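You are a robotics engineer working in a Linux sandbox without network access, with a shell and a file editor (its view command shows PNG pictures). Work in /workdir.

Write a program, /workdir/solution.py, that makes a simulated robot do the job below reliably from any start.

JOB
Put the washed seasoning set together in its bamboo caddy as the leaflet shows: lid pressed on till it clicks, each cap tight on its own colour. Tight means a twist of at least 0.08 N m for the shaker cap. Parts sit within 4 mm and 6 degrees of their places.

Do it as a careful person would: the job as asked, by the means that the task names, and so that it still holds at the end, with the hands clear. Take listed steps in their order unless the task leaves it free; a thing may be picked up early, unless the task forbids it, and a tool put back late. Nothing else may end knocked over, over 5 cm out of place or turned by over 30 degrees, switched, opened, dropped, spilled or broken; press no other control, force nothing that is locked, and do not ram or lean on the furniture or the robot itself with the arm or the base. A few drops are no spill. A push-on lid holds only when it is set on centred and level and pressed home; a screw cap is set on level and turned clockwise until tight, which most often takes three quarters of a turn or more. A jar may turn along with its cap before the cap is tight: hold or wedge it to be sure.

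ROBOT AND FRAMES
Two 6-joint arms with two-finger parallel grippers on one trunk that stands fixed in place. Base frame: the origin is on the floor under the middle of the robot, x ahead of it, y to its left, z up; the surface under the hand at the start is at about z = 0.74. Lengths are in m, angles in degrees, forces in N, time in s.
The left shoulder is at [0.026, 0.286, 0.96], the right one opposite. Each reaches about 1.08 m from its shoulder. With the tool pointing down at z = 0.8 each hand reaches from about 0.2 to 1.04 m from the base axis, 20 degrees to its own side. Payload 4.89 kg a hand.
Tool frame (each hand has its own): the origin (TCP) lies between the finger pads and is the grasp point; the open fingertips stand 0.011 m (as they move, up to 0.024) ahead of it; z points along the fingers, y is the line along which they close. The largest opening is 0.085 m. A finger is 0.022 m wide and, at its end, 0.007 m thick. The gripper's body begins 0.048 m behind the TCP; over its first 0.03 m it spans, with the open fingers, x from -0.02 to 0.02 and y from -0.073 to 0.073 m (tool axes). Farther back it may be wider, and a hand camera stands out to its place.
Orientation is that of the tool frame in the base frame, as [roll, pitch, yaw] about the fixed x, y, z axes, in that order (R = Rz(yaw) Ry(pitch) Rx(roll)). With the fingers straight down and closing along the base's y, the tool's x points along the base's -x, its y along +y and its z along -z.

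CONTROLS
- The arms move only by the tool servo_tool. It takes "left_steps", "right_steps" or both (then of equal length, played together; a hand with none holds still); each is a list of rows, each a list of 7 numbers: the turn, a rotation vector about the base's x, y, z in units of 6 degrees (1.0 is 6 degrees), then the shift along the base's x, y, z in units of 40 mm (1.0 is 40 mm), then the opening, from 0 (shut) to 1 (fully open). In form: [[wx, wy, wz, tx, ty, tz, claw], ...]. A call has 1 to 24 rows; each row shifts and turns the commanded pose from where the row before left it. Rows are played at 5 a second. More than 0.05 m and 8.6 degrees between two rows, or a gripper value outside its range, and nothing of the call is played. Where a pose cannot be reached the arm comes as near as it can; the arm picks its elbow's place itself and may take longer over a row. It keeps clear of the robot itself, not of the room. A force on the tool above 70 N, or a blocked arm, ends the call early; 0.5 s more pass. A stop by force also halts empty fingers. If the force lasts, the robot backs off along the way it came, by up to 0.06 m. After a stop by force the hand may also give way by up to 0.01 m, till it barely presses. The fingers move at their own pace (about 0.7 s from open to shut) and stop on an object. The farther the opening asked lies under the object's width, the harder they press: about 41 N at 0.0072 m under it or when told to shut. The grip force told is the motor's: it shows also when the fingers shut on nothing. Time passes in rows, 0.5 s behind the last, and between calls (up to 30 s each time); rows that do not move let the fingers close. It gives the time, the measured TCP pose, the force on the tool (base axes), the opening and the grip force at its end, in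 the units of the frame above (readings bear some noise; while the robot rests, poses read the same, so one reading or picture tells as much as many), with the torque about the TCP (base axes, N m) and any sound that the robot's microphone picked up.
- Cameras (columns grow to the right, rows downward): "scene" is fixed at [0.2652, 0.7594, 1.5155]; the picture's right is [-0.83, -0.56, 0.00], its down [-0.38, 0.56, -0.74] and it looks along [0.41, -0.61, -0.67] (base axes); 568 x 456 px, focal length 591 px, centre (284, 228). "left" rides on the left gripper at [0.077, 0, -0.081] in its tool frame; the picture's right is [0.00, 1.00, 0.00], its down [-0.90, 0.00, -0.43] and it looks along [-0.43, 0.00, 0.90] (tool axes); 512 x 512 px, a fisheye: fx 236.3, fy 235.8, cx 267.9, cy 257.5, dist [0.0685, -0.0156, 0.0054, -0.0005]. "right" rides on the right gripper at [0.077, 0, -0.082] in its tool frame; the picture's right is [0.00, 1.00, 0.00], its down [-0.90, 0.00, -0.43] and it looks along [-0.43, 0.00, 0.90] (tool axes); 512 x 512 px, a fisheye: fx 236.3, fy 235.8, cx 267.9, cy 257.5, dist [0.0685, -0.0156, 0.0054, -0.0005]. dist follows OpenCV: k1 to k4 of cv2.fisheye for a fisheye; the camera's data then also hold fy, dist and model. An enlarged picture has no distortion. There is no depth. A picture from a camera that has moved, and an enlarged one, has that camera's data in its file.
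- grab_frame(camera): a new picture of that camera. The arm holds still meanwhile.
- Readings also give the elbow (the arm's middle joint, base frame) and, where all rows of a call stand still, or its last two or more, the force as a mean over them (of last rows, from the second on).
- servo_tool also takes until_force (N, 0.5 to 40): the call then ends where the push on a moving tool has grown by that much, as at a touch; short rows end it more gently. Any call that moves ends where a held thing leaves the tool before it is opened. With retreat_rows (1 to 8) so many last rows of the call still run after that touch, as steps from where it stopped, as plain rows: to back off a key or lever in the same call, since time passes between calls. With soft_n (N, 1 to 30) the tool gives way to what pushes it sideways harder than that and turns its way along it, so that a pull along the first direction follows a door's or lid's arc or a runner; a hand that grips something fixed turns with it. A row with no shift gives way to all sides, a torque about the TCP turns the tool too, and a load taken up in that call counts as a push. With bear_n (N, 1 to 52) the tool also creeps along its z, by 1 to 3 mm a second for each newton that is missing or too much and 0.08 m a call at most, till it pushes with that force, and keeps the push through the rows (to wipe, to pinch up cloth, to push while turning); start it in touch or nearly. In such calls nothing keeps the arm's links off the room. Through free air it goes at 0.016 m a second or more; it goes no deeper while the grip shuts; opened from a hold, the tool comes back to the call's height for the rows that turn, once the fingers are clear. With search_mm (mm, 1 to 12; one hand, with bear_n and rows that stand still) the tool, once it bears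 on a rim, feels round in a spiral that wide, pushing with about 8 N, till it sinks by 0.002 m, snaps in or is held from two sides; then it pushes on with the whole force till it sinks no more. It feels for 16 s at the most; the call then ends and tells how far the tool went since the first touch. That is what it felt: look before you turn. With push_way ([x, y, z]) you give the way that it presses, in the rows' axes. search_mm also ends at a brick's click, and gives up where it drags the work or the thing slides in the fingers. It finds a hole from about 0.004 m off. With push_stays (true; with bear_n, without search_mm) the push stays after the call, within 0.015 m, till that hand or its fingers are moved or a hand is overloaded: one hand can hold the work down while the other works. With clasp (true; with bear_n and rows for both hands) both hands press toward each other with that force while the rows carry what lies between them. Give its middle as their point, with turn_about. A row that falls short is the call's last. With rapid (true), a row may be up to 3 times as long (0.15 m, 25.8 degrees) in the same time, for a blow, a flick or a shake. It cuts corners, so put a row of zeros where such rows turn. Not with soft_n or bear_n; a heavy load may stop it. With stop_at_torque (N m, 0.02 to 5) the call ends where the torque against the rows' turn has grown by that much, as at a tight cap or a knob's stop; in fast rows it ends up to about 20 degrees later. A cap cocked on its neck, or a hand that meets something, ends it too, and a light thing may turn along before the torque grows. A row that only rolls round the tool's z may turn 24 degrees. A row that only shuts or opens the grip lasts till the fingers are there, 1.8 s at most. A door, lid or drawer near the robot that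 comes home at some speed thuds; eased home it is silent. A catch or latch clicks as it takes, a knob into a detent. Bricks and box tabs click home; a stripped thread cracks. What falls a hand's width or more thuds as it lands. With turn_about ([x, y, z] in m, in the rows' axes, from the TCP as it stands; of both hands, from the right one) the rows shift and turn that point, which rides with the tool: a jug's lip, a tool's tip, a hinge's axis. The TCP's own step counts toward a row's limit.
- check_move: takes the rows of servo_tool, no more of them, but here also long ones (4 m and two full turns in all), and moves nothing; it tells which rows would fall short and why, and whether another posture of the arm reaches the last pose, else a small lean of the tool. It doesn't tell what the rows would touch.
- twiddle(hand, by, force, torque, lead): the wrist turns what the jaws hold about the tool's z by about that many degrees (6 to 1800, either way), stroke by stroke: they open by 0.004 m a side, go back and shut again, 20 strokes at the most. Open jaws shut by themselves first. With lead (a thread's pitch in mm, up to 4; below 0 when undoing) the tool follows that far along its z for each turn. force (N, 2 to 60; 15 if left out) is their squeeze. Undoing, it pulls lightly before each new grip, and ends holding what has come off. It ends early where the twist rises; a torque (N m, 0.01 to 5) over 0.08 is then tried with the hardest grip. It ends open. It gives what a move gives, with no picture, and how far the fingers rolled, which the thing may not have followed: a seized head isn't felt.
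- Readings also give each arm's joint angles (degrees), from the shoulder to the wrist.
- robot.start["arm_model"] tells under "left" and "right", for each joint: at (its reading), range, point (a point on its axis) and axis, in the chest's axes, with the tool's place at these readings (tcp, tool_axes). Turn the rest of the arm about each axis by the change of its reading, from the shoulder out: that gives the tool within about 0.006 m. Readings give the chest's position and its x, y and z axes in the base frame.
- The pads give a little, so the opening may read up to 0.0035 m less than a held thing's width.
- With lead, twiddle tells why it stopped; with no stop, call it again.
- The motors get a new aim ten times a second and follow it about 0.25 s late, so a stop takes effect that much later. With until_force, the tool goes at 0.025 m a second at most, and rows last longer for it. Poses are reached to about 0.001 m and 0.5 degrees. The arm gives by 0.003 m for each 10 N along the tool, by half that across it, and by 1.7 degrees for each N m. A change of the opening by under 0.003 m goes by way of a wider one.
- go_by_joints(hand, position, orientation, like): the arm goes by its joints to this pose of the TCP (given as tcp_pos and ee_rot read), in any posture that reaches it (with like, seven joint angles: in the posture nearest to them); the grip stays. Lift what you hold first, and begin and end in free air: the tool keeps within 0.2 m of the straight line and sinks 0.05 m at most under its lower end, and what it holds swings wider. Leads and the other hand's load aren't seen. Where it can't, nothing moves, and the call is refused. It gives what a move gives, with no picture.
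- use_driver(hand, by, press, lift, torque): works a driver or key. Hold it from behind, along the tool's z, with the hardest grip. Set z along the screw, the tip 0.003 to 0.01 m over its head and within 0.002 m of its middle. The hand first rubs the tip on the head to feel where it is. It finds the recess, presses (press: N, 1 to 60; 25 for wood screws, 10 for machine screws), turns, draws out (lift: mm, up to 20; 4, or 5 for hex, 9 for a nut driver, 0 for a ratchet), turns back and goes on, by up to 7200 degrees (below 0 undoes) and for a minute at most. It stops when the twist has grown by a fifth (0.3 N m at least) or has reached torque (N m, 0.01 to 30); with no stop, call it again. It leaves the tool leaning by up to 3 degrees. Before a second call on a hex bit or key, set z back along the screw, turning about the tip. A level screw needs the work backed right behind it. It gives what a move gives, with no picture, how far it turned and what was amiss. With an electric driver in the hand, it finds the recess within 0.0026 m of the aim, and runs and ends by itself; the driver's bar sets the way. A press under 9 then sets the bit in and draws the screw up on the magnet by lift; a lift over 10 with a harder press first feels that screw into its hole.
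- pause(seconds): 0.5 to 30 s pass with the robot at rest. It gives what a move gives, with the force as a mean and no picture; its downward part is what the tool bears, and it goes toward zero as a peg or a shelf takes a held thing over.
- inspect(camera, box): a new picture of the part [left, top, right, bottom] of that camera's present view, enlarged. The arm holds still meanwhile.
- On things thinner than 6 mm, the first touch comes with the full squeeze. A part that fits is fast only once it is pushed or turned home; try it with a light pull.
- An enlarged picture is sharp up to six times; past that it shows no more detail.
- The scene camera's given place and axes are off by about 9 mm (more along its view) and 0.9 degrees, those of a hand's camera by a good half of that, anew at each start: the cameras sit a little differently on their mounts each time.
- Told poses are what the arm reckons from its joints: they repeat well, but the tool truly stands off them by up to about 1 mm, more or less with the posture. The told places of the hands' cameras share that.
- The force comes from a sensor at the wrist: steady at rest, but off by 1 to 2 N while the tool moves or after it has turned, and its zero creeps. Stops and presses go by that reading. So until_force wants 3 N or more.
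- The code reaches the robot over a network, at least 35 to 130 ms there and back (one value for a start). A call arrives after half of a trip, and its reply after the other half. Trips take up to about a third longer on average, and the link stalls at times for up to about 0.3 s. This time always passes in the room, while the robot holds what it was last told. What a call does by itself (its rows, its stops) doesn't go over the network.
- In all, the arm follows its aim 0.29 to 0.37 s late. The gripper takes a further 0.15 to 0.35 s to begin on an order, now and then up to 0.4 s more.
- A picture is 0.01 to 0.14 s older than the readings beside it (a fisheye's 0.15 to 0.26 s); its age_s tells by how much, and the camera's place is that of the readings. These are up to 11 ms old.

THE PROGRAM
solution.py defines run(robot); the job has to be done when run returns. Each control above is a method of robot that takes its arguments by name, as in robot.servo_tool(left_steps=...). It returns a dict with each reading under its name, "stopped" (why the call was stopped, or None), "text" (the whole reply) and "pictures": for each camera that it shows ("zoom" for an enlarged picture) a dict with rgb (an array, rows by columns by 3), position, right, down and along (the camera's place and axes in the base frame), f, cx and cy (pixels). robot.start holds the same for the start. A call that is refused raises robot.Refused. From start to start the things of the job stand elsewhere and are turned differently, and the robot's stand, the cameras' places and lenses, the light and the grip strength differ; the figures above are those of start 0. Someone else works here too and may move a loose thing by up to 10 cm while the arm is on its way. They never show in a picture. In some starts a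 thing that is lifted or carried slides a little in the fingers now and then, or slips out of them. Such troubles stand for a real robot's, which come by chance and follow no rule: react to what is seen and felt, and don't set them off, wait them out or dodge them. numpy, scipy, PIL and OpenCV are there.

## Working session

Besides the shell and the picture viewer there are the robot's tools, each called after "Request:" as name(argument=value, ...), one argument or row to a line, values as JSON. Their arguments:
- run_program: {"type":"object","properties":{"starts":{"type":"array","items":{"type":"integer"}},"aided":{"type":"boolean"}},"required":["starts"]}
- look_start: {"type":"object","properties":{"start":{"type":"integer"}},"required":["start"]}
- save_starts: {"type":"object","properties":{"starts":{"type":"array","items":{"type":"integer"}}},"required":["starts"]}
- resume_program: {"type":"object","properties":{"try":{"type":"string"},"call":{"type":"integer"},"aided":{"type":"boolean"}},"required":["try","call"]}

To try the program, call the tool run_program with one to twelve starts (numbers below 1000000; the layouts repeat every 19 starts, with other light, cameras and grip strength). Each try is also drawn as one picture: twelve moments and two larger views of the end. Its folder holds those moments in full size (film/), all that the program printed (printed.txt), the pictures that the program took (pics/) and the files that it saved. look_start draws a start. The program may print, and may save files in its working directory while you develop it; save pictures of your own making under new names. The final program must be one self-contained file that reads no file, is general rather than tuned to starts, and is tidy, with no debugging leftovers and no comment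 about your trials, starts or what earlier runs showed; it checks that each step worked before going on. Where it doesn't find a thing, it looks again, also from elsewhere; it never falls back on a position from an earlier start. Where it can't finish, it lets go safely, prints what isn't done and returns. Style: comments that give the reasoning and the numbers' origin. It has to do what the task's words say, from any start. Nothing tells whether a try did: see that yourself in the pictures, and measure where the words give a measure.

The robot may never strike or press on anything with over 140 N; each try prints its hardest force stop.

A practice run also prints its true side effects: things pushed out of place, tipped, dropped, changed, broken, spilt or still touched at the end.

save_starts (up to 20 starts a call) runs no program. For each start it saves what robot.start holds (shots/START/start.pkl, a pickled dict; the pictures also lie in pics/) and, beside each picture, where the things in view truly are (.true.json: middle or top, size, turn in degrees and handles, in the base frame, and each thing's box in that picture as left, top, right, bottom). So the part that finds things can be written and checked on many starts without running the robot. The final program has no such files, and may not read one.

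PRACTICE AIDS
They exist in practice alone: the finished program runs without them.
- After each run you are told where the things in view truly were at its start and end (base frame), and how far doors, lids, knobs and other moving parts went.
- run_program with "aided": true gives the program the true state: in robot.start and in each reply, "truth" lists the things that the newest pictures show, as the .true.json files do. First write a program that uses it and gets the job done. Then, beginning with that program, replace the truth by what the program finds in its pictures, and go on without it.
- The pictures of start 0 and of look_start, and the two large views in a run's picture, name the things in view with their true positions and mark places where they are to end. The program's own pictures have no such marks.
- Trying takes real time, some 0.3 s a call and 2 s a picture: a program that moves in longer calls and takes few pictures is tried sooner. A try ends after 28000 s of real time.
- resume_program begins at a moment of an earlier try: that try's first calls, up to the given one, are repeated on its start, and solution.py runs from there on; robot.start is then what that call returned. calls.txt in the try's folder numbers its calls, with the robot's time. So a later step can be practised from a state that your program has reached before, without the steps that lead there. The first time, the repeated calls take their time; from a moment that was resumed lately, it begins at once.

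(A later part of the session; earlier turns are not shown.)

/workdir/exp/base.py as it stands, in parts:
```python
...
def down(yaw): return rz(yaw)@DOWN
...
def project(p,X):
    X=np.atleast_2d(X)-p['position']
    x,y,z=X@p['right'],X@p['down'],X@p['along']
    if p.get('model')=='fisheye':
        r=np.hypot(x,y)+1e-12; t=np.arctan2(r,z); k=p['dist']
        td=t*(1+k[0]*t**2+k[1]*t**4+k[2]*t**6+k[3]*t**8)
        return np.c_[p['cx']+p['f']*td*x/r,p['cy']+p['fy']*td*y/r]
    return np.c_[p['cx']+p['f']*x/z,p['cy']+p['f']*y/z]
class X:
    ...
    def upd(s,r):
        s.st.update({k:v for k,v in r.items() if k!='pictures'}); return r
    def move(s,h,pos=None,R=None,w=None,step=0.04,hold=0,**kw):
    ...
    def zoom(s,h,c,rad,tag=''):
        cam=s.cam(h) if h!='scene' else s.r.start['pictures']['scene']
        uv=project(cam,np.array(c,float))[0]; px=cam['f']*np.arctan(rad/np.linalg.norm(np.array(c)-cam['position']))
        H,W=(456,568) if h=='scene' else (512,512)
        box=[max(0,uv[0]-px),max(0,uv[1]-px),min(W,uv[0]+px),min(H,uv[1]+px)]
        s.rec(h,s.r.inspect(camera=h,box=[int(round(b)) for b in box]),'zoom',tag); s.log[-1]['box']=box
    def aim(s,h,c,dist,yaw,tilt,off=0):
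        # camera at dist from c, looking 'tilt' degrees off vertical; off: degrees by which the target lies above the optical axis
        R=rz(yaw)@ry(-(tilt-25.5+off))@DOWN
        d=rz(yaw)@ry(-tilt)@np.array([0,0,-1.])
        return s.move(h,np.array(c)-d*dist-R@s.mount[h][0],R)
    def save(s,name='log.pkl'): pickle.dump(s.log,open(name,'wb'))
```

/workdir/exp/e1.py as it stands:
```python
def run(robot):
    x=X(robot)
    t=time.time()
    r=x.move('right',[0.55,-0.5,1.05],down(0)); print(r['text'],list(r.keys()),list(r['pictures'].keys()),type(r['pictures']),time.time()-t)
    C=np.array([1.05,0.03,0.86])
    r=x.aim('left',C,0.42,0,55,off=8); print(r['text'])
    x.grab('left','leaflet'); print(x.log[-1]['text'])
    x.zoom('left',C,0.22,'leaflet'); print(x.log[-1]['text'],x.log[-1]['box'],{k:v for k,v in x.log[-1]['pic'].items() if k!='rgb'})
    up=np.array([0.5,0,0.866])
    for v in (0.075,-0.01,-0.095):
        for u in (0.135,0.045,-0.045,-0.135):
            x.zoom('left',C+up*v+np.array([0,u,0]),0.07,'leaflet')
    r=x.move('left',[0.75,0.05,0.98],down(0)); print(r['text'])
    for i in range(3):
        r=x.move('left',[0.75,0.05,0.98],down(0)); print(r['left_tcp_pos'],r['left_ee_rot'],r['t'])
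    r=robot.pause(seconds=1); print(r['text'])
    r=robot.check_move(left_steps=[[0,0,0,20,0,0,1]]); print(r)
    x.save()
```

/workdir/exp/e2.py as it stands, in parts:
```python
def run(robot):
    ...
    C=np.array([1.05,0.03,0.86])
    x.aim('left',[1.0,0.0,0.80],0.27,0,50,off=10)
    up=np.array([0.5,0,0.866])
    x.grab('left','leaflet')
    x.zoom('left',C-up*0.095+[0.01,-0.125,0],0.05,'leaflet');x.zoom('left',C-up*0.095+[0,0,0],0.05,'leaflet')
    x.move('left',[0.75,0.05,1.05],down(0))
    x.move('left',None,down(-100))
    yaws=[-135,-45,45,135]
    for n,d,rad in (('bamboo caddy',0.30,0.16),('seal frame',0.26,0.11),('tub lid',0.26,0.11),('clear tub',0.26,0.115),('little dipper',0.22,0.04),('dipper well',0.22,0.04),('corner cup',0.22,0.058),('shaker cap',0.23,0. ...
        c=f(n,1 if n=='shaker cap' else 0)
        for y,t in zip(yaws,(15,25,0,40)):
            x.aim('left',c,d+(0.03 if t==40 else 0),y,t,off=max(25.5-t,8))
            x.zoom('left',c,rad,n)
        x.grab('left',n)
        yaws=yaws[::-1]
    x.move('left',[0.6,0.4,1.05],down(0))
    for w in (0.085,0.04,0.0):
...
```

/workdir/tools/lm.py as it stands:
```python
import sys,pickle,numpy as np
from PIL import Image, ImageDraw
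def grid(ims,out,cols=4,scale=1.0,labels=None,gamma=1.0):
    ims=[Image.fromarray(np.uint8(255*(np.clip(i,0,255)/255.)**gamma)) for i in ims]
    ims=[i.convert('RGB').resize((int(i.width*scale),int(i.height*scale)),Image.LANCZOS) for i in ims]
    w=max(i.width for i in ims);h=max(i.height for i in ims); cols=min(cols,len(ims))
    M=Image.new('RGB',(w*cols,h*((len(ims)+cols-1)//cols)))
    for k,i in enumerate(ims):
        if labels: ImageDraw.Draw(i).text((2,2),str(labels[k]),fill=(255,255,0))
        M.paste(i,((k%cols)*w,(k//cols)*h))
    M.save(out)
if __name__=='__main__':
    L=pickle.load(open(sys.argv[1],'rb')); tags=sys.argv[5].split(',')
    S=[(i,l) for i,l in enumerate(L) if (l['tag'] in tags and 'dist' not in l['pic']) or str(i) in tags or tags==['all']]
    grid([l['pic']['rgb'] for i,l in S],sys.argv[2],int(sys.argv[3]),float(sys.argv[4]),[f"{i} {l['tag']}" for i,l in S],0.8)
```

View /workdir/v/a.png

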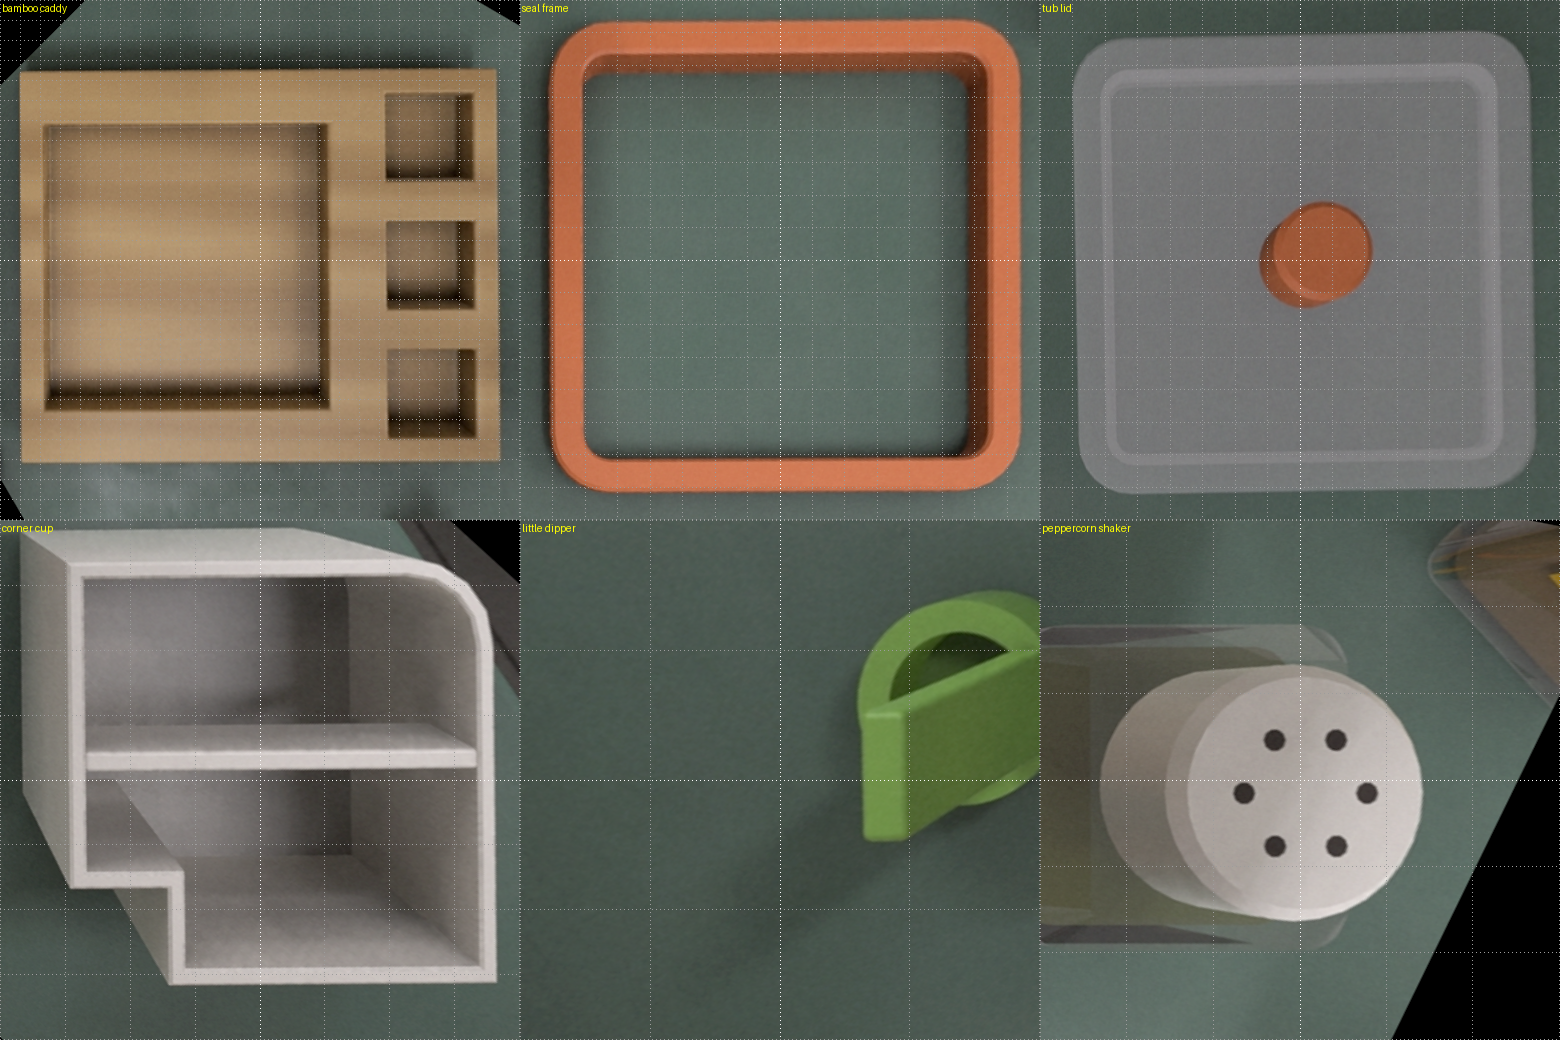

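```bash
cd /workdir; mkdir -p src; cat > src/a_head.py <<'EOF'
"""Assembles the seasoning set in its bamboo caddy."""

import itertools
from dataclasses import dataclass, field

import cv2
import numpy as np
from scipy.spatial.transform import Rotation

MM = 0.001
UP = np.array([0.0, 0.0, 1.0])
HANDS = ("left", "right")


# ---------------------------------------------------------------- poses (4 x 4 matrices)

def shift(x=0.0, y=0.0, z=0.0):
    pose = np.eye(4)
    pose[:3, 3] = x, y, z
    return pose


def turn(axis, degrees):
    i, j = {"x": (1, 2), "y": (2, 0), "z": (0, 1)}[axis]
    cos, sin = np.cos(np.radians(degrees)), np.sin(np.radians(degrees))
    pose = np.eye(4)
    pose[i, i], pose[i, j], pose[j, i], pose[j, j] = cos, -sin, sin, cos
    return pose


def upright(x, y, z, yaw):
    return shift(x, y, z) @ turn("z", yaw)


def inverse(pose):
    back = np.eye(4)
    back[:3, :3] = pose[:3, :3].T
    back[:3, 3] = -pose[:3, 3] @ pose[:3, :3]
    return back


def carry(pose, points):
    """Points given in a frame, as seen from that frame's parent."""
    return np.asarray(points) @ pose[:3, :3].T + pose[:3, 3]


def nudged(pose, change):
    """The pose shifted by change[:3] and turned on the spot by the rotation vector change[3:]."""
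    new = pose.copy()
    new[:3, :3] = cv2.Rodrigues(np.array(change[3:], float))[0] @ pose[:3, :3]
    new[:3, 3] += change[:3]
    return new


def change_between(old, new):
    spin = Rotation.from_matrix(new[:3, :3] @ old[:3, :3].T).as_rotvec()
    return np.r_[new[:3, 3] - old[:3, 3], spin]


def yaw_of(pose):
    return np.degrees(np.arctan2(pose[1, 0] - pose[0, 1], pose[0, 0] + pose[1, 1]))


def tilt_of(pose):
    return np.degrees(np.arccos(np.clip(pose[2, 2], -1, 1)))


def wrapped(degrees, period=360.0):
    return (degrees + period / 2) % period - period / 2


def length(vectors):
    return np.linalg.norm(vectors, axis=-1)


def unit(vectors):
    return vectors / (length(vectors)[..., None] + 1e-15)


def apart(one, other):
    """Horizontal distance between two poses."""
    return length(one[:2, 3] - other[:2, 3])


EOF
cat > src/b_shape.py <<'EOF'
# ---------------------------------------------------------------- shapes

def oblong(width, depth, corner, z, x=0.0, y=0.0):
    """A ring of points, anticlockwise, round a rectangle with rounded corners."""
    points = []
    for quarter, (sx, sy) in enumerate([(1, 1), (-1, 1), (-1, -1), (1, -1)]):
        for angle in np.radians(90 * quarter + np.linspace(0, 90, 5 if corner else 1)):
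            points.append([x + sx * (width / 2 - corner) + corner * np.cos(angle),
                           y + sy * (depth / 2 - corner) + corner * np.sin(angle), z])
    return np.array(points)


def square(width, corner, z, x=0.0, y=0.0):
    return oblong(width, width, corner, z, x, y)


def circle(width, z, x=0.0, y=0.0, corners=36):
    angles = np.linspace(0, 2 * np.pi, corners, endpoint=False)
    return np.c_[x + width / 2 * np.cos(angles), y + width / 2 * np.sin(angles), np.full(corners, z)]


def closed(*rings):
    """A skin over these rings, with both ends shut."""
    first, last = (np.tile(ring.mean(axis=0), (len(ring), 1)) for ring in (rings[0], rings[-1]))
    return [first, *rings, last]


def tube(*rings):
    """A skin over these rings that runs back into itself."""
    return [*rings, *rings[:2]]


class Shape:
    """A thing's surface, given in mm: it tells which of its edges an eye sees and what it hides.

    A skin is a list of rings, from the bottom up the outside and down the inside. Clear skins
    hide nothing. A mark is a printed outline, anticlockwise as seen from outside.
    """

    def __init__(self, solid=(), clear=(), marks=(), spacing=2.0):
        edges, triangles = [], []
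        for rings, opaque in [(r, True) for r in solid] + [(r, False) for r in clear]:
            here = np.array(rings) * MM
            ahead = np.roll(here, -1, axis=1)
            faces = unit(np.cross(ahead[1:] - here[:-1], here[1:] - ahead[:-1]))
            edges.append((here[1:-1], ahead[1:-1], faces[:-1], faces[1:], opaque))
            edges.append((here[:-1], here[1:], np.roll(faces, 1, axis=1), faces, opaque))
            if opaque:
                triangles.append(np.stack([here[:-1], ahead[:-1], ahead[1:]], 2).reshape(-1, 3, 3))
                triangles.append(np.stack([here[:-1], ahead[1:], here[1:]], 2).reshape(-1, 3, 3))
        for outline in marks:
            here = np.array(outline) * MM
            face = np.tile(unit(np.cross(here[1] - here[0], here[2] - here[1])), (len(here), 1))
            edges.append((here, np.roll(here, -1, axis=0), face, face, None))

        samples = []
        for *columns, opaque in edges:
            for start, end, one, other in zip(*(c.reshape(-1, 3) for c in columns)):
                fold = one @ other
                if length(end - start) < 0.05 * MM or (fold > 0.9999 and opaque is not None):
                    continue
                # A fold of over 60 degrees shows by its shading; a chamfer only as an outline.
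                shows = opaque is None or (opaque and fold < 0.5)
                count = max(1, round(length(end - start) / (spacing * MM)))
                for share in (np.arange(count) + 0.5) / count:
                    samples.append([*(start + share * (end - start)), *unit(end - start), *one, *other, shows])
        samples = np.array(samples)
        self.points, self.tangents = samples[:, 0:3], samples[:, 3:6]
        self.faces, self.shows = samples[:, 6:12].reshape(-1, 2, 3), samples[:, 12] > 0
        triangles = np.concatenate(triangles) if triangles else np.zeros((0, 3, 3))
        area = length(np.cross(triangles[:, 1] - triangles[:, 0], triangles[:, 2] - triangles[:, 0]))
        self.triangles = triangles[area > 1e-9]

    def hides(self, eye, points):
        """Which points lie behind the solid skins, for an eye; all in the shape's frame."""
        rays = np.float32(points - eye)
        a, b, c = (self.triangles - eye).transpose(1, 0, 2)
        volume = np.sum(np.cross(a, b) * c, axis=1)
        a, b, c, volume = (v[volume < -1e-13] for v in (a, b, c, volume))
        # Each ray as a sum of the rays to a triangle's corners: it passes through the triangle
        # if all three shares are positive, and ends behind it if they add up to more than one.
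        shares = [rays @ np.float32(np.cross(p, q).T / volume) for p, q in ((b, c), (c, a), (a, b))]
        beyond = np.float32(1 + 0.4 * MM / length(rays))[:, None]
        return np.any((shares[0] > 0) & (shares[1] > 0) & (shares[2] > 0) & (sum(shares) > beyond), axis=1)

    def edges_seen(self, eye):
        """Indices of the edge points that show to an eye, which is given in the shape's frame."""
        facing = np.einsum("nfk,nk->nf", self.faces, eye - self.points) > 0
        seen = np.flatnonzero((facing[:, 0] != facing[:, 1]) | (self.shows & facing[:, 0]))
        return seen[~self.hides(eye, self.points[seen])]


EOF
cat > src/d_view.py <<'EOF'
# ---------------------------------------------------------------- pictures and edge fitting

class View:
    """One picture with its camera. `tool` is the hand's pose, `mount` the camera's on the hand."""

    def __init__(self, picture, tool, mount, opening=None):
        self.lens, self.tool, self.mount, self.opening = picture, tool, mount, opening
        self.rgb = np.float32(picture["rgb"])
        # Brightness and two colour differences. Shadows only change the first, so colour counts more.
        self.tones = self.rgb @ np.float32([[0.33, 1.0, 0.5], [0.34, -1.0, 0.5], [0.33, 0.0, -1.0]])

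    @property
    def pose(self):
        return self.tool @ self.mount

    @property
    def eye(self):
        return self.pose[:3, 3]

    def pixels(self, points, mount=None):
        """Where points of the base frame show in the picture."""
        local = carry(inverse(self.pose if mount is None else self.tool @ mount), points)
        lens, across, depth = self.lens, local[..., :2], local[..., 2:]
        if "dist" in lens:
            radius = length(across)[..., None] + 1e-12
            angle = np.minimum(np.arctan2(radius, depth), 1.6)
            across = across / radius * angle * np.polyval([*lens["dist"][::-1], 1.0], angle ** 2)
        else:
            across = across / np.maximum(depth, 1e-3)
        return across * [lens["f"], lens.get("fy", lens["f"])] + [lens["cx"], lens["cy"]]

    def holds(self, pixels, border=3):
        """Which pixels lie in the picture; a fisheye's corners are black beyond 1.15 f."""
        inside = np.all((pixels > border) & (pixels < np.array(self.rgb.shape[1::-1]) - 1 - border), axis=-1)
        if "dist" in self.lens:
            inside &= length(pixels - [self.lens["cx"], self.lens["cy"]]) < 1.15 * self.lens["f"]
        return inside

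    def scale_at(self, point):
        """Pixels for each metre at that point."""
        return self.lens["f"] / length(point - self.eye)


def sample(image, pixels):
    """Bilinear look-up at an array of (column, row) pairs of any shape."""
    flat = np.float32(pixels).reshape(-1, 2)
    rows = -(-len(flat) // 1024)
    padded = np.resize(flat, (max(rows, 1), 1024, 2))
    found = cv2.remap(image, padded, None, cv2.INTER_LINEAR, borderMode=cv2.BORDER_REPLICATE)
    return found.reshape(padded.size // 2, -1)[:len(flat)].reshape(pixels.shape[:-1] + image.shape[2:])


class Outline:
    """The edge points of a shape that a view should show, given the things that may cover them."""

    def __init__(self, view, shape, pose, covers=()):
        seen = shape.edges_seen(carry(inverse(pose), view.eye))
        points = carry(pose, shape.points[seen])
        pixels = view.pixels(points)
        along = view.pixels(points + 0.1 * MM * shape.tangents[seen] @ pose[:3, :3].T) - pixels
        self.scale = view.scale_at(points.mean(axis=0))
        keep = view.holds(pixels) & (length(along) > 0.02 * MM * self.scale)
        if view.opening is not None:
            covers = [*covers, (hand_shape(view.opening), view.tool)]
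        for cover, place in covers:
            back = inverse(place)
            keep[keep] = ~cover.hides(carry(back, view.eye), carry(back, points[keep]))
        self.view, self.points, self.pixels = view, shape.points[seen[keep]], pixels[keep]
        self.normals = unit(along[keep])[:, ::-1] * [1, -1]
        self.share_seen = keep.mean()

    def find_edges(self, reach):
        """Notes the four sharpest steps in the picture across each point, within reach (m)."""
        steps = np.arange(-int(reach * self.scale) - 4, int(reach * self.scale) + 5)
        line = self.pixels[:, None] + steps[None, :, None] * self.normals[:, None]
        aside = self.normals[:, None, ::-1] * [-1.5, 1.5]
        left, middle, right = (sample(self.view.tones, line + side * aside) for side in (-1, 0, 1))
        profile = (left + middle + right) / 3
        across = length(profile[:, 3:-1] - profile[:, 1:-3] + 0.5 * (profile[:, 4:] - profile[:, :-4])) / 4
        lengthwise = length((right - left)[:, 1:-3] + (right - left)[:, 2:-2] + (right - left)[:, 3:-1]) / 9
        before, peak, after = across[:, :-2], across[:, 1:-1], across[:, 2:]
        # An edge that runs the wrong way, or a step as weak as the grain, doesn't count.
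        valid = (peak > before) & (peak >= after) & (peak > 1.0) & (lengthwise[:, 1:-1] < 0.5 * peak + 0.5)
        valid &= self.view.holds(line[:, 3:-3], border=2)
        place = steps[3:-3] + 0.5 * (before - after) / np.minimum(before - 2 * peak + after, -1e-6)
        best = np.argsort(-peak * valid, axis=1)[:, :4]
        strength = np.take_along_axis(peak * valid, best, 1)
        self.offsets = np.take_along_axis(np.where(valid, place, 0), best, 1)
        # Sharpening leaves weak echoes beside a strong edge: they are weighed against it.
        self.weights = strength ** 2 / (strength ** 2 + 2.0 ** 2 + (0.3 * strength[:, :1]) ** 2)

    def moved(self, pose, mount=None):
        """How far (px) each point has moved across its edge at another pose."""
        return np.sum((self.view.pixels(carry(pose, self.points), mount) - self.pixels) * self.normals, axis=1)

    def pull(self, moved, blur):
        """How far (px) the steps within about `blur` px draw each point, and how surely."""
        gaps = self.offsets - moved[:, None]
        odds = self.weights * np.exp(-0.5 * (gaps / blur) ** 2)
        total = odds.sum(axis=1)
        return (odds * gaps).sum(axis=1) / (total + 1e-12), total / (total + 0.1)


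def fit_together(shapes, poses, slacks, sightings, reach, covers=(), mount_slack=None):
    """Moves shapes until their edges lie on those in the pictures.

    sightings pairs a shape's index with a view of it. A slack tells how far a pose may be off
    (three shifts, three turns). With mount_slack the views' common mount is fitted too.
    Returns the poses and, for each sighting, the share of its edge points that were found
    and their number.
    """
    first, poses = list(poses), list(poses)
    first_mount = mount = sightings[0][1].mount
    stiffness = 1 / np.concatenate([*slacks, np.full(6, 1e-9) if mount_slack is None else mount_slack]) ** 2
    for span in (reach, max(reach / 3, MM), 0.7 * MM):
        outlines = [(i, Outline(view, shapes[i], poses[i], covers)) for i, view in sightings]
        slopes = []
        for i, outline in outlines:
            outline.find_edges(span)
            slope = np.zeros((len(outline.points), len(stiffness)))
            for k, step in enumerate(1e-5 * np.eye(6)):
                slope[:, 6 * i + k] = outline.moved(nudged(poses[i], step)) / 1e-5
                if mount_slack is not None:
                    slope[:, k - 6] = outline.moved(poses[i], nudged(mount, step)) / 1e-5
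            slopes.append(slope)
        # From a wide, soft pull to a narrow one, so that the whole outline picks among near edges.
        for blur in span * np.geomspace(0.6, 0.15, 8):
            strayed = np.concatenate([*map(change_between, first, poses), change_between(first_mount, mount)])
            matrix, vector = np.diag(stiffness), -stiffness * strayed
            for (i, outline), slope in zip(outlines, slopes):
                spread = max(blur * outline.scale, 0.8)
                gaps, sure = outline.pull(outline.moved(poses[i]), spread)
                weighted = slope.T * sure / (2 * spread) ** 2
                matrix += weighted @ slope
                vector += weighted @ gaps
            step = np.linalg.solve(matrix, vector).reshape(-1, 6)
            poses = [nudged(pose, change) for pose, change in zip(poses, step)]
            if mount_slack is not None:
                mount = nudged(mount, step[-1])
                for _, view in sightings:
                    view.mount = mount
    matches = []
    for i, outline in outlines:
        _, sure = outline.pull(outline.moved(poses[i]), max(0.2 * MM * outline.scale, 0.7))
        matches.append((np.mean(sure > 0.5) if len(sure) else 0.0, len(sure)))
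    return poses, matches


EOF
cat > exp/geo.py <<'EOF'
import pickle,json,sys,time
sys.path[:0]=['tools']
for f in('a_head','b_shape','d_view'): exec(open(f'src/{f}.py').read())
from lm import grid
def cup_ring(w,z,P):
    h=P['W']/2-w; n=-P['W']/2+P['notch']+w; r=P['r']-w
    arc=[[h-r+r*np.cos(a),h-r+r*np.sin(a)] for a in np.radians(np.linspace(0,90,5))]
    return np.array([[*p,z] for p in [*arc,[-h,h],[-h,n],[n,n],[n,-h],[h,-h]]])
def caddy(P):
    W,D,H=P['W'],P['D'],P['H']; xs=50
    sk=[[oblong(W-1,D-1,0,0),oblong(W,D,0,0),oblong(W,D,0,H),oblong(W-1,D-1,0,H)]]
    sk.append([oblong(W/2+xs,D,0,H,(xs-W/2)/2),square(P['big'],0,H,P['bx']),square(P['big'],0,P['fl'],P['bx']),square(0,0,P['fl'],P['bx'])])
    for k in(-1,0,1): sk.append([oblong(W/2-xs,D/3,0,H,(xs+W/2)/2,k*D/3),square(P['sm'],0,H,P['sx'],k*P['sy']),square(P['sm'],0,P['fs'],P['sx'],k*P['sy']),square(0,0,P['fs'],P['sx'],k*P['sy'])])
    return Shape(sk,spacing=4)
def label(P,k):
    w,a,b,d=P['lw']/2,P['l0'],P['l1'],P['ld']
    return carry(turn('z',90*k),[[d,-w,a],[d,w,a],[d,w,b],[d,-w,b]])
def band(P,k):
    w,a,b,d=P['lw']/2,P['b0'],P['b1'],P['ld']
    return carry(turn('z',90*k),[[d,-w,a],[d,w,a],[d,w,b],[d,-w,b]])
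M={
'bamboo caddy':(caddy,dict(W=239,D=196,H=24,big=142.5,bx=-36.3,fl=10,fs=10,sm=44.5,sx=85.3,sy=64)),
'seal frame':(lambda P:Shape([tube(square(P['W'],P['r'],0),square(P['W'],P['r'],P['H']),square(P['I']+2*P['c'],P['ri']+P['c'],P['H']),square(P['I'],P['ri'],P['H']-P['c']),square(P['I'],P['ri'],P['z']))],spacing=4),dict(W=144,r=16,H=10,I=122,ri=6,z=3,c=1)),
'tub lid':(lambda P:Shape([closed(circle(P['K'],P['t']),circle(P['K'],P['H']-P['c']),circle(P['K']-2*P['c'],P['H']))],[closed(square(P['W'],P['r'],P['b']),square(P['W'],P['r'],P['t'])),tube(square(P['S'],P['rs'],0),square(P['S'],P['rs'],P['b']),square(P['I'],P['ri'],P['b']),square(P['I'],P['ri'],0))],spacing=4),dict(W=140,r=14,b=8,t=11,S=121,I=117,rs=6,ri=4,K=28,H=33,c=2)),
'clear tub':(lambda P:Shape([closed(square(P['B'],1.5,2),square(P['B'],1.5,P['bh']-1),square(P['B']-2,0.5,P['bh']))],[closed(square(P['W0'],P['r'],0),square(P['W'],P['r'],P['H']),square(P['I'],P['r']-2,P['H']),square(P['I0'],P['r']-2,P['f']))],spacing=4),dict(W=140,W0=140,I0=135.5,r=14,H=72,I=135.5,f=2.5,B=22,bh=7)),
'little dipper':(lambda P:Shape([closed(circle(P['D'],0),circle(P['D'],P['h']),circle(P['I'],P['h']),circle(P['I'],2)),closed(oblong(P['t'],P['w'],0,10,P['x']),oblong(P['t'],P['w'],0,P['H'],P['x']))],spacing=1.5),dict(D=20,h=14,I=14,t=3,w=10,x=6,H=60)),
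'dipper well':(lambda P:Shape([tube(square(P['W'],P['r'],0),square(P['W'],P['r'],P['H']),square(P['I']+1.6,1.5,P['H']),square(P['I'],0.7,P['H']-0.8),square(P['I'],0.7,0))]),dict(W=29,r=3,H=46,I=23.5)),
'corner cup':(lambda P:Shape([closed(cup_ring(0,0,P),cup_ring(0,P['H'],P),cup_ring(P['w'],P['H'],P),cup_ring(P['w'],2,P)),closed(oblong(62,P['t'],0,P['b'],0,P['y']),oblong(62,P['t'],0,P['bt'],0,P['y']))]),dict(W=65,notch=15.2,r=12,H=50,w=2.2,t=2.6,b=35,bt=50,y=0)),
'shaker cap':(lambda P:Shape([closed(circle(P['D0'],0),circle(P['D'],P['H']-P['c']),circle(P['D']-2*P['c'],P['H']))]),dict(D0=37,D=36,H=17,c=1)),
'peppercorn shaker':(lambda P:Shape([closed(circle(P['N'],P['n0']),circle(P['N'],P['H']-P['c']),circle(P['N']-2*P['c'],P['H']))],[closed(square(P['W'],P['r'],0),square(P['W'],P['r'],P['h']),square(P['W2'],P['r'],P['n0']))],[label(P,k) for k in range(4)]+[band(P,k) for k in range(4)]+[circle(P['hd'],P['hz'],P['hr']*np.cos(a),P['hr']*np.sin(a),8) for a in np.arange(6)*np.pi/3]),dict(N=30,n0=66,H=81,hz=81.1,c=1.5,W=42,W2=34,r=5,h=60,lw=30,l0=14,l1=44,b0=23,b1=35,ld=21.1,hd=2.6,hr=7)),
}
def posem(p,r):
    T=np.eye(4); T[:3,:3]=Rotation.from_euler('xyz',r,degrees=True).as_matrix(); T[:3,3]=p; return T
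def campose(p):
    T=np.eye(4); T[:3,:3]=Rotation.from_matrix(np.c_[p['right'],p['down'],p['along']]).as_matrix(); T[:3,3]=p['position']; return T
def draw(view,items,up=1):
    im=cv2.resize(view.rgb,None,fx=up,fy=up).clip(0,255).astype('u1').copy()
    for sh,po in items:
        o=Outline(view,sh,po); o.find_edges(0.0007); g,s=o.pull(o.moved(po),max(0.0002*o.scale,0.7))
        for p,k in zip(o.pixels,s): cv2.circle(im,tuple(np.int32(((p+0.5)*up-0.5)*8)),8,(0,255,255) if k>0.5 else (255,0,255),-1,cv2.LINE_AA,3)
    return im
if __name__=='__main__':
    L=pickle.load(open('runs/005_start0/log.pkl','rb'))
    T=json.load(open('shots/0/pics/000_scene.true.json'))['things']
    l=L[3]; told=inverse(posem(l['st']['left_tcp_pos'],l['st']['left_ee_rot']))@campose(l['pic'])
    names=list(M); poses=[]; S=[]
    for i,n in enumerate(names):
        t=[t for t in T if t['name']==n][1 if n=='shaker cap' else 0]; poses.append(upright(*t['centre'][:2],0.74,t['yaw']))
        S+=[(i,View(l['pic'],campose(l['pic'])@inverse(told),told)) for l in L if l['tag']==n and 'dist' not in l['pic']]
    true=list(poses)
    sl=np.array([.01,.01,1e-6,1e-6,1e-6,.1]); ms=np.array([.005]*3+[.01]*3)
    for it in range(6):
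        shapes=[M[n][0](M[n][1]) for n in names]; t0=time.time()
        poses,m=fit_together(shapes,poses,[sl*(0.02 if it==0 else 1)]*len(names),S,0.008 if it==0 else 0.002,mount_slack=ms)
        print(it,round(time.time()-t0,1),(change_between(told,S[0][1].mount)*[1e3,1e3,1e3,57.3,57.3,57.3]).round(2),np.mean([a for a,b in m]).round(3))
        for i,n in enumerate(names):
          for rep in range(2):
            f,P=M[n]; sh=f(P); alt=[]
            for k in P:
                for e in(0.003,-0.003):
                    s2=f({**P,k:P[k]+e})
                    if len(s2.points)==len(sh.points): alt.append((s2,e)); break
                else: alt.append((sh,1))
            A=np.eye(len(P))*2; b=np.zeros(len(P)); span=0.002 if it<3 else 0.0008
            from scipy.spatial import cKDTree
            for j,v in S:
                if j!=i: continue
                o=Outline(v,sh,poses[i]); o.find_edges(span*2); idx=cKDTree(sh.points).query(o.points)[1]
                J=np.array([np.sum((v.pixels(carry(poses[i],s2.points[idx]))-o.pixels)*o.normals,1)/e for s2,e in alt]).T
                J[np.abs(J)>30]=0
                g,s=o.pull(o.moved(poses[i]),max(.8,span/2*o.scale)); A+=(J.T*s)@J; b+=(J.T*s)@g
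            for k,d in zip(P,np.linalg.solve(A,b)): P[k]=float(P[k]+d)
    for i,n in enumerate(names):
        print(n,(change_between(true[i],poses[i])*[1e3,1e3,1e3,57.3,57.3,57.3]).round(1)[[0,1,5]],{k:round(v,2) for k,v in M[n][1].items()},[round(float(a),2) for (a,b),(j,v) in zip(m,S) if j==i])
        sh=M[n][0](M[n][1]); print('     per view',[tuple((change_between(poses[i],fit_together([sh],[poses[i]],[sl],[(0,v)],0.002)[0][0])*[1e3,1e3,1e3,57.3,57.3,57.3]).round(2)[[0,1,5]].tolist()) for j,v in S if j==i])
    pickle.dump((poses,S[0][1].mount,{n:M[n][1] for n in M}),open('exp/geo.pkl','wb'))
    grid([draw(v,[(M[names[i]][0](M[names[i]][1]),poses[i])]) for k,(i,v) in enumerate(S) if k in(3,5,11,15,19,20,24,29,33)],'v/a.png',3,1,None,0.8)
EOF
python3 exp/geo.py
```

```text
0 0.6 [-0.19  1.66  0.37 -0.13  0.36  0.55] 0.654
1 0.5 [-0.63  1.88  0.38 -0.12  0.45  0.78] 0.736
2 0.5 [-0.71  1.76  0.39 -0.14  0.48  0.74] 0.757
3 0.5 [-0.76  1.76  0.4  -0.14  0.49  0.76] 0.744
4 0.4 [-0.81  1.81  0.47 -0.12  0.51  0.76] 0.796
5 0.6 [-0.82  1.8   0.57 -0.12  0.51  0.76] 0.809
bamboo caddy [-0.6  0.6 -0.3] {'W': 239.04, 'D': 195.8, 'H': 23.1, 'big': 143.19, 'bx': -36.57, 'fl': 7.67, 'fs': 7.11, 'sm': 44.36, 'sx': 85.71, 'sy': 64.09} [0.89, 0.96, 0.91, 0.88]
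     per view [(-0.05, 0.25, -0.18), (0.03, 0.02, 0.01), (0.09, -0.41, 0.2), (-0.19, 0.04, -0.02)]
seal frame [-1.6  0.6 -0.6] {'W': 143.3, 'r': 17.58, 'H': 9.65, 'I': 124.32, 'ri': 7.32, 'z': 0.09, 'c': -0.0} [0.52, 0.75, 0.61, 0.83]
     per view [(-0.6, 1.06, 0.15), (0.15, -0.67, -0.02), (1.23, -0.03, -0.29), (0.13, 0.11, 0.03)]
tub lid [0.  0.2 0.2] {'W': 140.34, 'r': 15.6, 'b': 5.8, 't': 9.26, 'S': 123.31, 'I': 116.9, 'rs': 9.0, 'ri': 5.69, 'K': 27.76, 'H': 30.95, 'c': 0.61} [0.68, 0.96, 0.99, 0.99]
     per view [(0.1, 0.93, -0.07), (0.1, -0.21, 0.06), (-0.11, -0.02, -0.02), (-0.02, -0.29, 0.0)]
clear tub [ 0.7  0.4 -0.8] {'W': 139.61, 'W0': 138.93, 'I0': 138.87, 'r': 15.5, 'H': 71.59, 'I': 138.14, 'f': 1.57, 'B': 20.23, 'bh': 11.19} [0.48, 0.71, 0.98, 0.82]
     per view [(0.66, -2.33, -0.01), (0.11, -0.37, -0.01), (-0.3, -0.32, 0.06), (-0.08, 0.6, 0.23)]
little dipper [0.8 0.9 0.2] {'D': 20.09, 'h': 13.29, 'I': 14.1, 't': 3.15, 'w': 9.64, 'x': 6.33, 'H': 59.37} [0.14, 0.85, 0.95, 0.92]
     per view [(-0.83, -1.35, 0.72), (0.26, 0.15, 0.23), (-0.03, -0.27, -0.18), (-0.11, 0.05, 0.78)]
dipper well [ 0.1 -0.2  0.1] {'W': 29.55, 'r': 3.98, 'H': 45.86, 'I': 23.47} [0.9, 0.97, 0.95, 0.98]
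     per view [(-0.28, -0.23, -0.28), (0.3, -0.11, -0.83), (0.03, 0.17, -0.39), (-0.03, -0.02, -0.88)]
corner cup [-0.   1.  -0.1] {'W': 65.03, 'notch': 15.15, 'r': 12.23, 'H': 49.52, 'w': 2.22, 't': -0.05, 'b': 31.98, 'bt': 49.8, 'y': 0.89} [0.48, 0.61, 0.68, 0.91]
     per view [(0.15, -0.07, -0.13), (-0.52, 0.21, 0.31), (0.09, -0.4, 0.09), (-0.09, 0.16, -0.0)]
shaker cap [1.  0.3 1.9] {'D0': 37.28, 'D': 37.03, 'H': 17.03, 'c': 0.97} [0.99, 0.53, 0.99, 0.94]
     per view [(-0.08, 0.23, -2.16), (0.0, -0.55, -0.89), (0.13, -0.11, -0.36), (-0.14, 0.16, 0.21)]
peppercorn shaker [-0.5 -0.5 -1.6] {'N': 29.8, 'n0': 67.71, 'H': 80.87, 'hz': 81.04, 'c': 1.63, 'W': 41.6, 'W2': 34.46, 'r': 4.88, 'h': 61.58, 'lw': 30.25, 'l0': 20.79, 'l1': 43.51, 'b0': 20.79, 'b1': 30.29, 'ld': 21.11, 'hd': 2.59, 'hr': 7.02} [0.77, 0.87, 0.89, 0.86]
     per view [(0.11, 0.08, 1.63), (0.15, -0.22, 0.57), (-0.03, 0.19, 0.55), (-0.15, -0.05, 0.51)]
```

View /workdir/v/a.png

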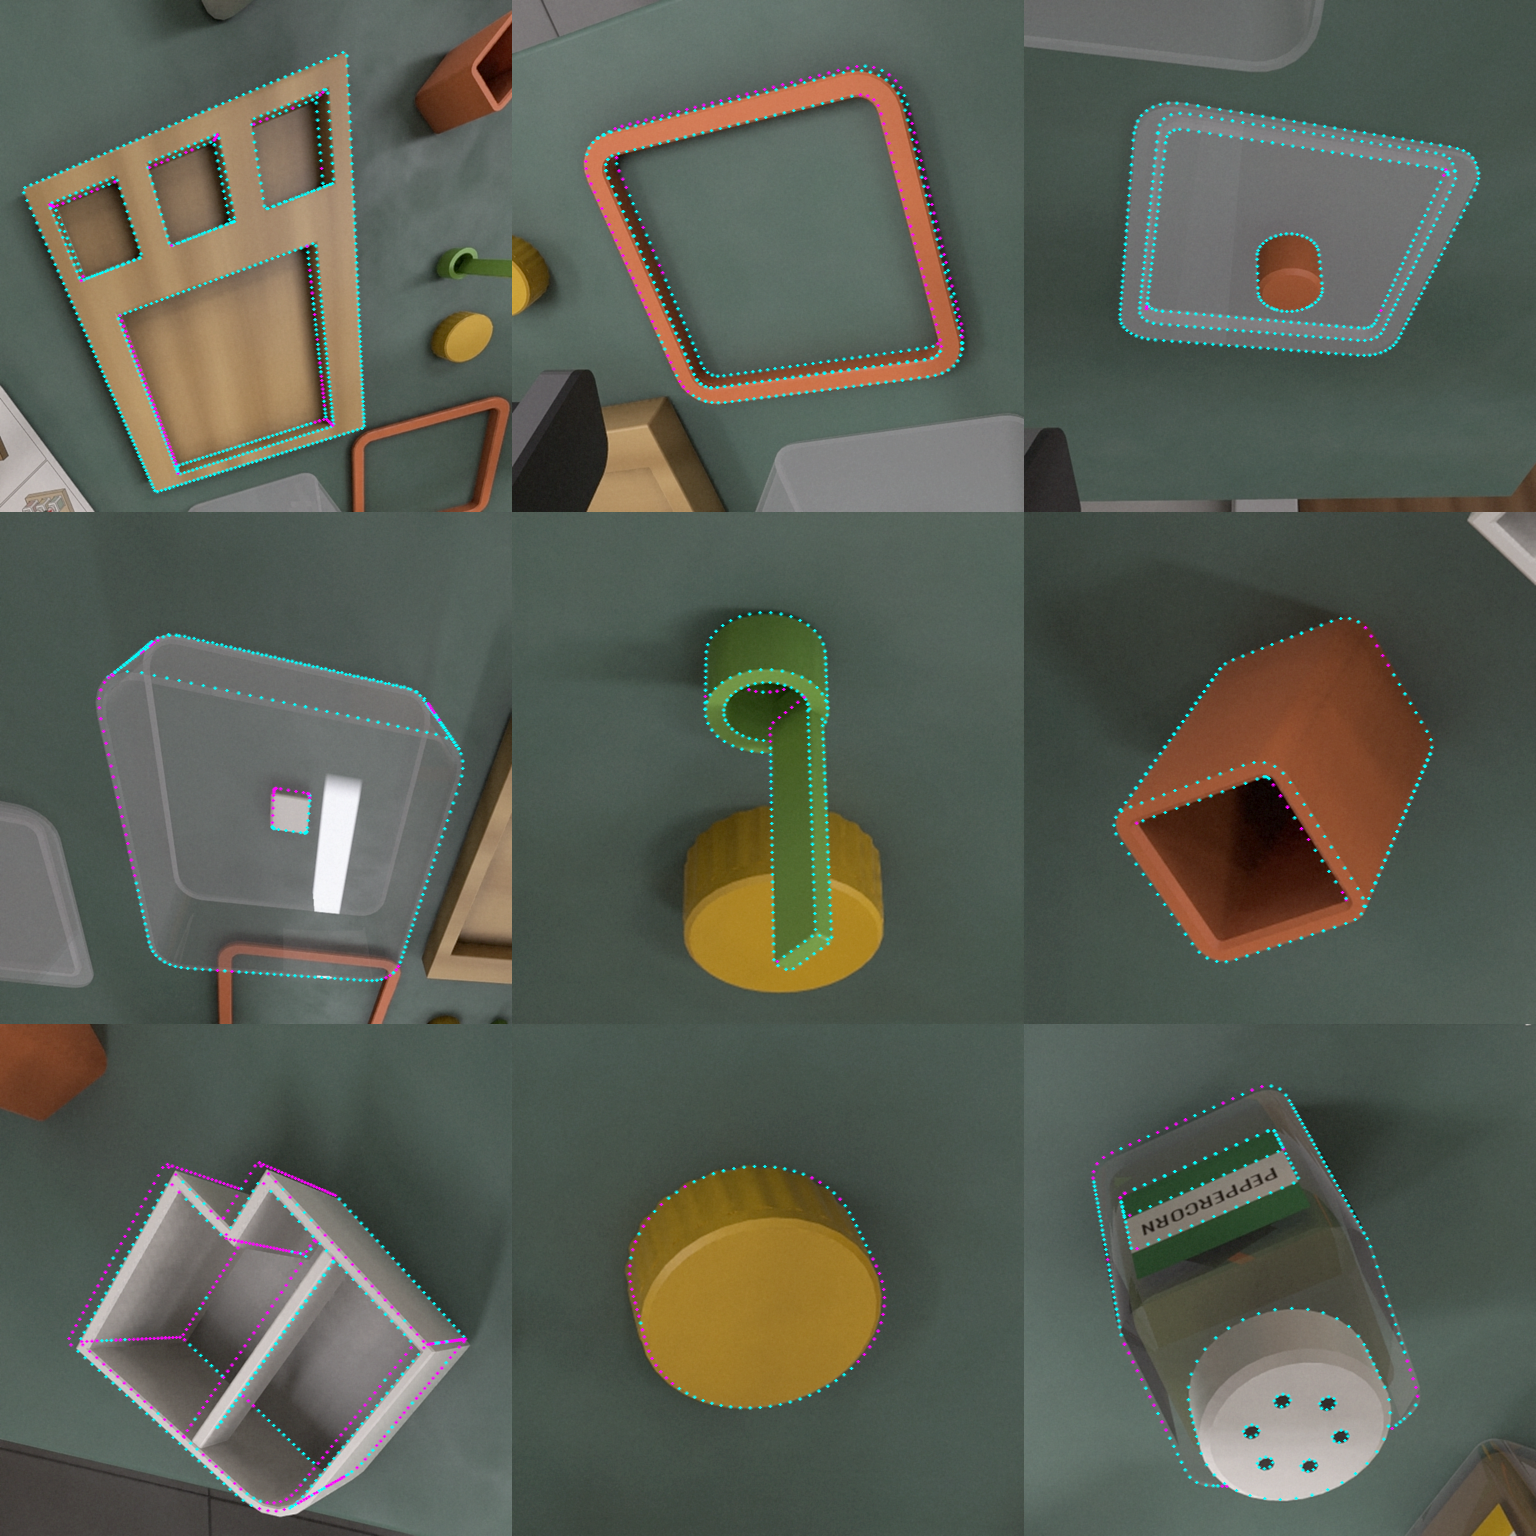

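```bash
cd /workdir; cat > exp/e3.py <<'EOF'
def run(robot):
    x=X(robot); out=open('out.txt','w')
    def P(*a): print(*a,file=out,flush=True)
    def show(tag,r,h='left'):
        x.upd(r); p,R=x.pose(h); c,Rc=x.cmd[h]
        P(tag,r['t'],'err mm',((p-c)*1e3).round(1),Rot.from_matrix(R@Rc.T).as_rotvec(degrees=True).round(1),'F',r[h+'_ft_force'],r[h+'_ft_torque'],r[h+'_opening'],r[h+'_grip_force'],r['stopped'],[k for k in r['text'].split('\n') if not k.startswith(('left_','right_','t:','chest','left joints','right joints'))])
    T=robot.start['truth']
    def f(n,i=0): return np.array([t for t in T if t['name']==n][i]['centre'])
    x.move('right',[0.5,-0.55,1.05],down(0))
    show('long',x.move('left',[0.8,0.0,0.92],down(0)))
    for i in range(3): show('pause',robot.pause(seconds=0.5))
    for d in ([.3,0,0],[-.3,0,0],[0,.5,0],[0,-.5,0],[1,0,0],[0,-1,0],[0,0,-10],[0,0,-10],[2,2,0],[0,0,0],[0,0,0]):
        show(str(d),x.move('left',x.cmd['left'][0]+np.array(d)*1e-3))
    show('long hold2',x.move('left',[0.6,0.3,0.92],down(40),hold=2))
    for i in range(2): show('pause',robot.pause(seconds=0.5))
    show('shut',x.move('left',[0.627,0.257,0.80],down(0),w=0,hold=3))
    r=x.move('left',[0.627,0.257,0.755],step=0.002,until_force=4); show('touch',r); P(r['left_tcp_pos'])
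    show('pause',robot.pause(seconds=0.5)); show('zero',x.move('left',hold=2)); 
    show('up',x.move('left',x.cmd['left'][0]+[0,0,0.01],hold=2)); 
    r=x.move('left',[0.627,0.257,0.755],step=0.005,until_force=4); show('touch',r); P(r['left_tcp_pos'])
    show('up',x.move('left',x.cmd['left'][0]+[0,0,0.01],hold=2)); 
    r=x.move('left',hold=10,bear_n=10); show('bear',r); P(r['left_tcp_pos'])
    show('pause',robot.pause(seconds=0.5)); x.cmd['left']=x.pose('left')
    show('up',x.move('left',x.cmd['left'][0]+[0,0,0.01],hold=2)); 
    x.cmd['left']=x.pose('left')
    for w in (0.01,0.02,0.03,0.045,0.06,0.07,0.085): show('w%g'%w,x.move('left',w=w))
    r=x.move('left',[0.627,0.257,0.745],step=0.002,until_force=4); show('touch',r); P(r['left_tcp_pos'])
    x.move('left',[0.627,0.257,0.96],down(0),hold=3); x.cmd['left']=x.pose('left')
    x.move('left',None,down(-100))
    yaws=[-135,-45,45,135]
    for n,d,rad in (('bamboo caddy',0.28,0.16),('seal frame',0.24,0.11),('tub lid',0.24,0.11),('clear tub',0.24,0.115),('little dipper',0.22,0.04),('dipper well',0.22,0.04),('corner cup',0.22,0.058),('shaker cap',0.23,0.04),('peppercorn shaker',0.22,0.045)):
        c=f(n,1 if n=='shaker cap' else 0)
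        for y in yaws:
            t={-135:18,-45:45,45:25,135:5}[y]
            r=x.aim('left',c,d+(0.05 if t==45 else 0),y,t,off=max(25.5-t,8 if rad<0.1 else 20))
            if 'out of reach' in r['text']: P(n,y,'reach'); x.upd(robot.pause(seconds=1)); x.cmd['left']=x.pose('left')
            x.upd(robot.pause(seconds=1))
            x.zoom('left',c,rad,n)
        yaws=yaws[::-1]
    x.save()
EOF
cat exp/base.py exp/e3.py > solution.py
```

```text
(no output)
```

Request:
run_program(
  starts=[0],
  aided=true,
)

```text
start 0: the program ran to its end; ended at 225 s after 147 calls; force stops 0; side effects: none; picture: runs/006_start0/film.png
truly, at the start (base frame, m): clear tub middle [0.802, 0.28, 0.776], turned 180.0 degrees; dipper well middle [0.622, -0.039, 0.763], turned 126.0 degrees; corner cup middle [0.564, -0.121, 0.765], turned 146.0 degrees; corner cup middle [0.642, -0.469, 0.765], turned -57.0 degrees; corner cup middle [0.73, -0.144, 0.765], turned 11.0 degrees; corner cup middle [0.951, -0.285, 0.765], turned -19.0 degrees; little dipper middle [0.611, 0.061, 0.77], turned 145.0 degrees; seal frame middle [0.627, 0.257, 0.745], turned -92.0 degrees; chilli shaker middle [0.632, -0.359, 0.78], turned 163.0 degrees; cumin shaker middle [0.761, -0.319, 0.78], turned 66.0 degrees; peppercorn shaker middle [0.684, -0.23, 0.78], turned -66.0 degrees; tub lid middle [0.719, 0.482, 0.756], turned -5.0 degrees; shaker cap middle [0.586, -0.21, 0.748], turned 61.0 degrees; shaker cap middle [0.603, 0.119, 0.748], turned 46.0 degrees; shaker cap middle [0.825, -0.202, 0.748], turned 31.0 degrees; bamboo caddy middle [0.79, 0.047, 0.752], turned -90.0 degrees
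truly, at the end (base frame, m): clear tub middle [0.802, 0.28, 0.776], turned 180.0 degrees; dipper well middle [0.622, -0.039, 0.763], turned 126.0 degrees; corner cup middle [0.564, -0.121, 0.765], turned 146.0 degrees; corner cup middle [0.642, -0.469, 0.765], turned -57.0 degrees; corner cup middle [0.73, -0.144, 0.765], turned 11.0 degrees; corner cup middle [0.951, -0.285, 0.765], turned -19.0 degrees; little dipper middle [0.611, 0.061, 0.77], turned 145.0 degrees; seal frame middle [0.627, 0.257, 0.745], turned -92.0 degrees; chilli shaker middle [0.632, -0.359, 0.78], turned 163.0 degrees; cumin shaker middle [0.761, -0.319, 0.78], turned 66.0 degrees; peppercorn shaker middle [0.684, -0.23, 0.78], turned -66.0 degrees; tub lid middle [0.719, 0.482, 0.756], turned -5.0 degrees; shaker cap middle [0.586, -0.21, 0.748], turned 61.0 degrees; shaker cap middle [0.603, 0.119, 0.748], turned 46.0 degrees; shaker cap middle [0.825, -0.202, 0.748], turned 31.0 degrees; bamboo caddy middle [0.79, 0.047, 0.752], turned -90.0 degrees
STOP stopped in row 20 (left hand): the force on the tool changed by as much as was asked; the commanded pose now lies on the row's line, as far along as the tool got
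STOP stopped in row 4 (left hand): the force on the tool changed by as much as was asked; the commanded pose now lies on the row's line, as far along as the tool got
STOP stopped in row 12 (left hand): the force on the tool changed by as much as was asked; the commanded pose now lies on the row's line, as far along as the tool got
```

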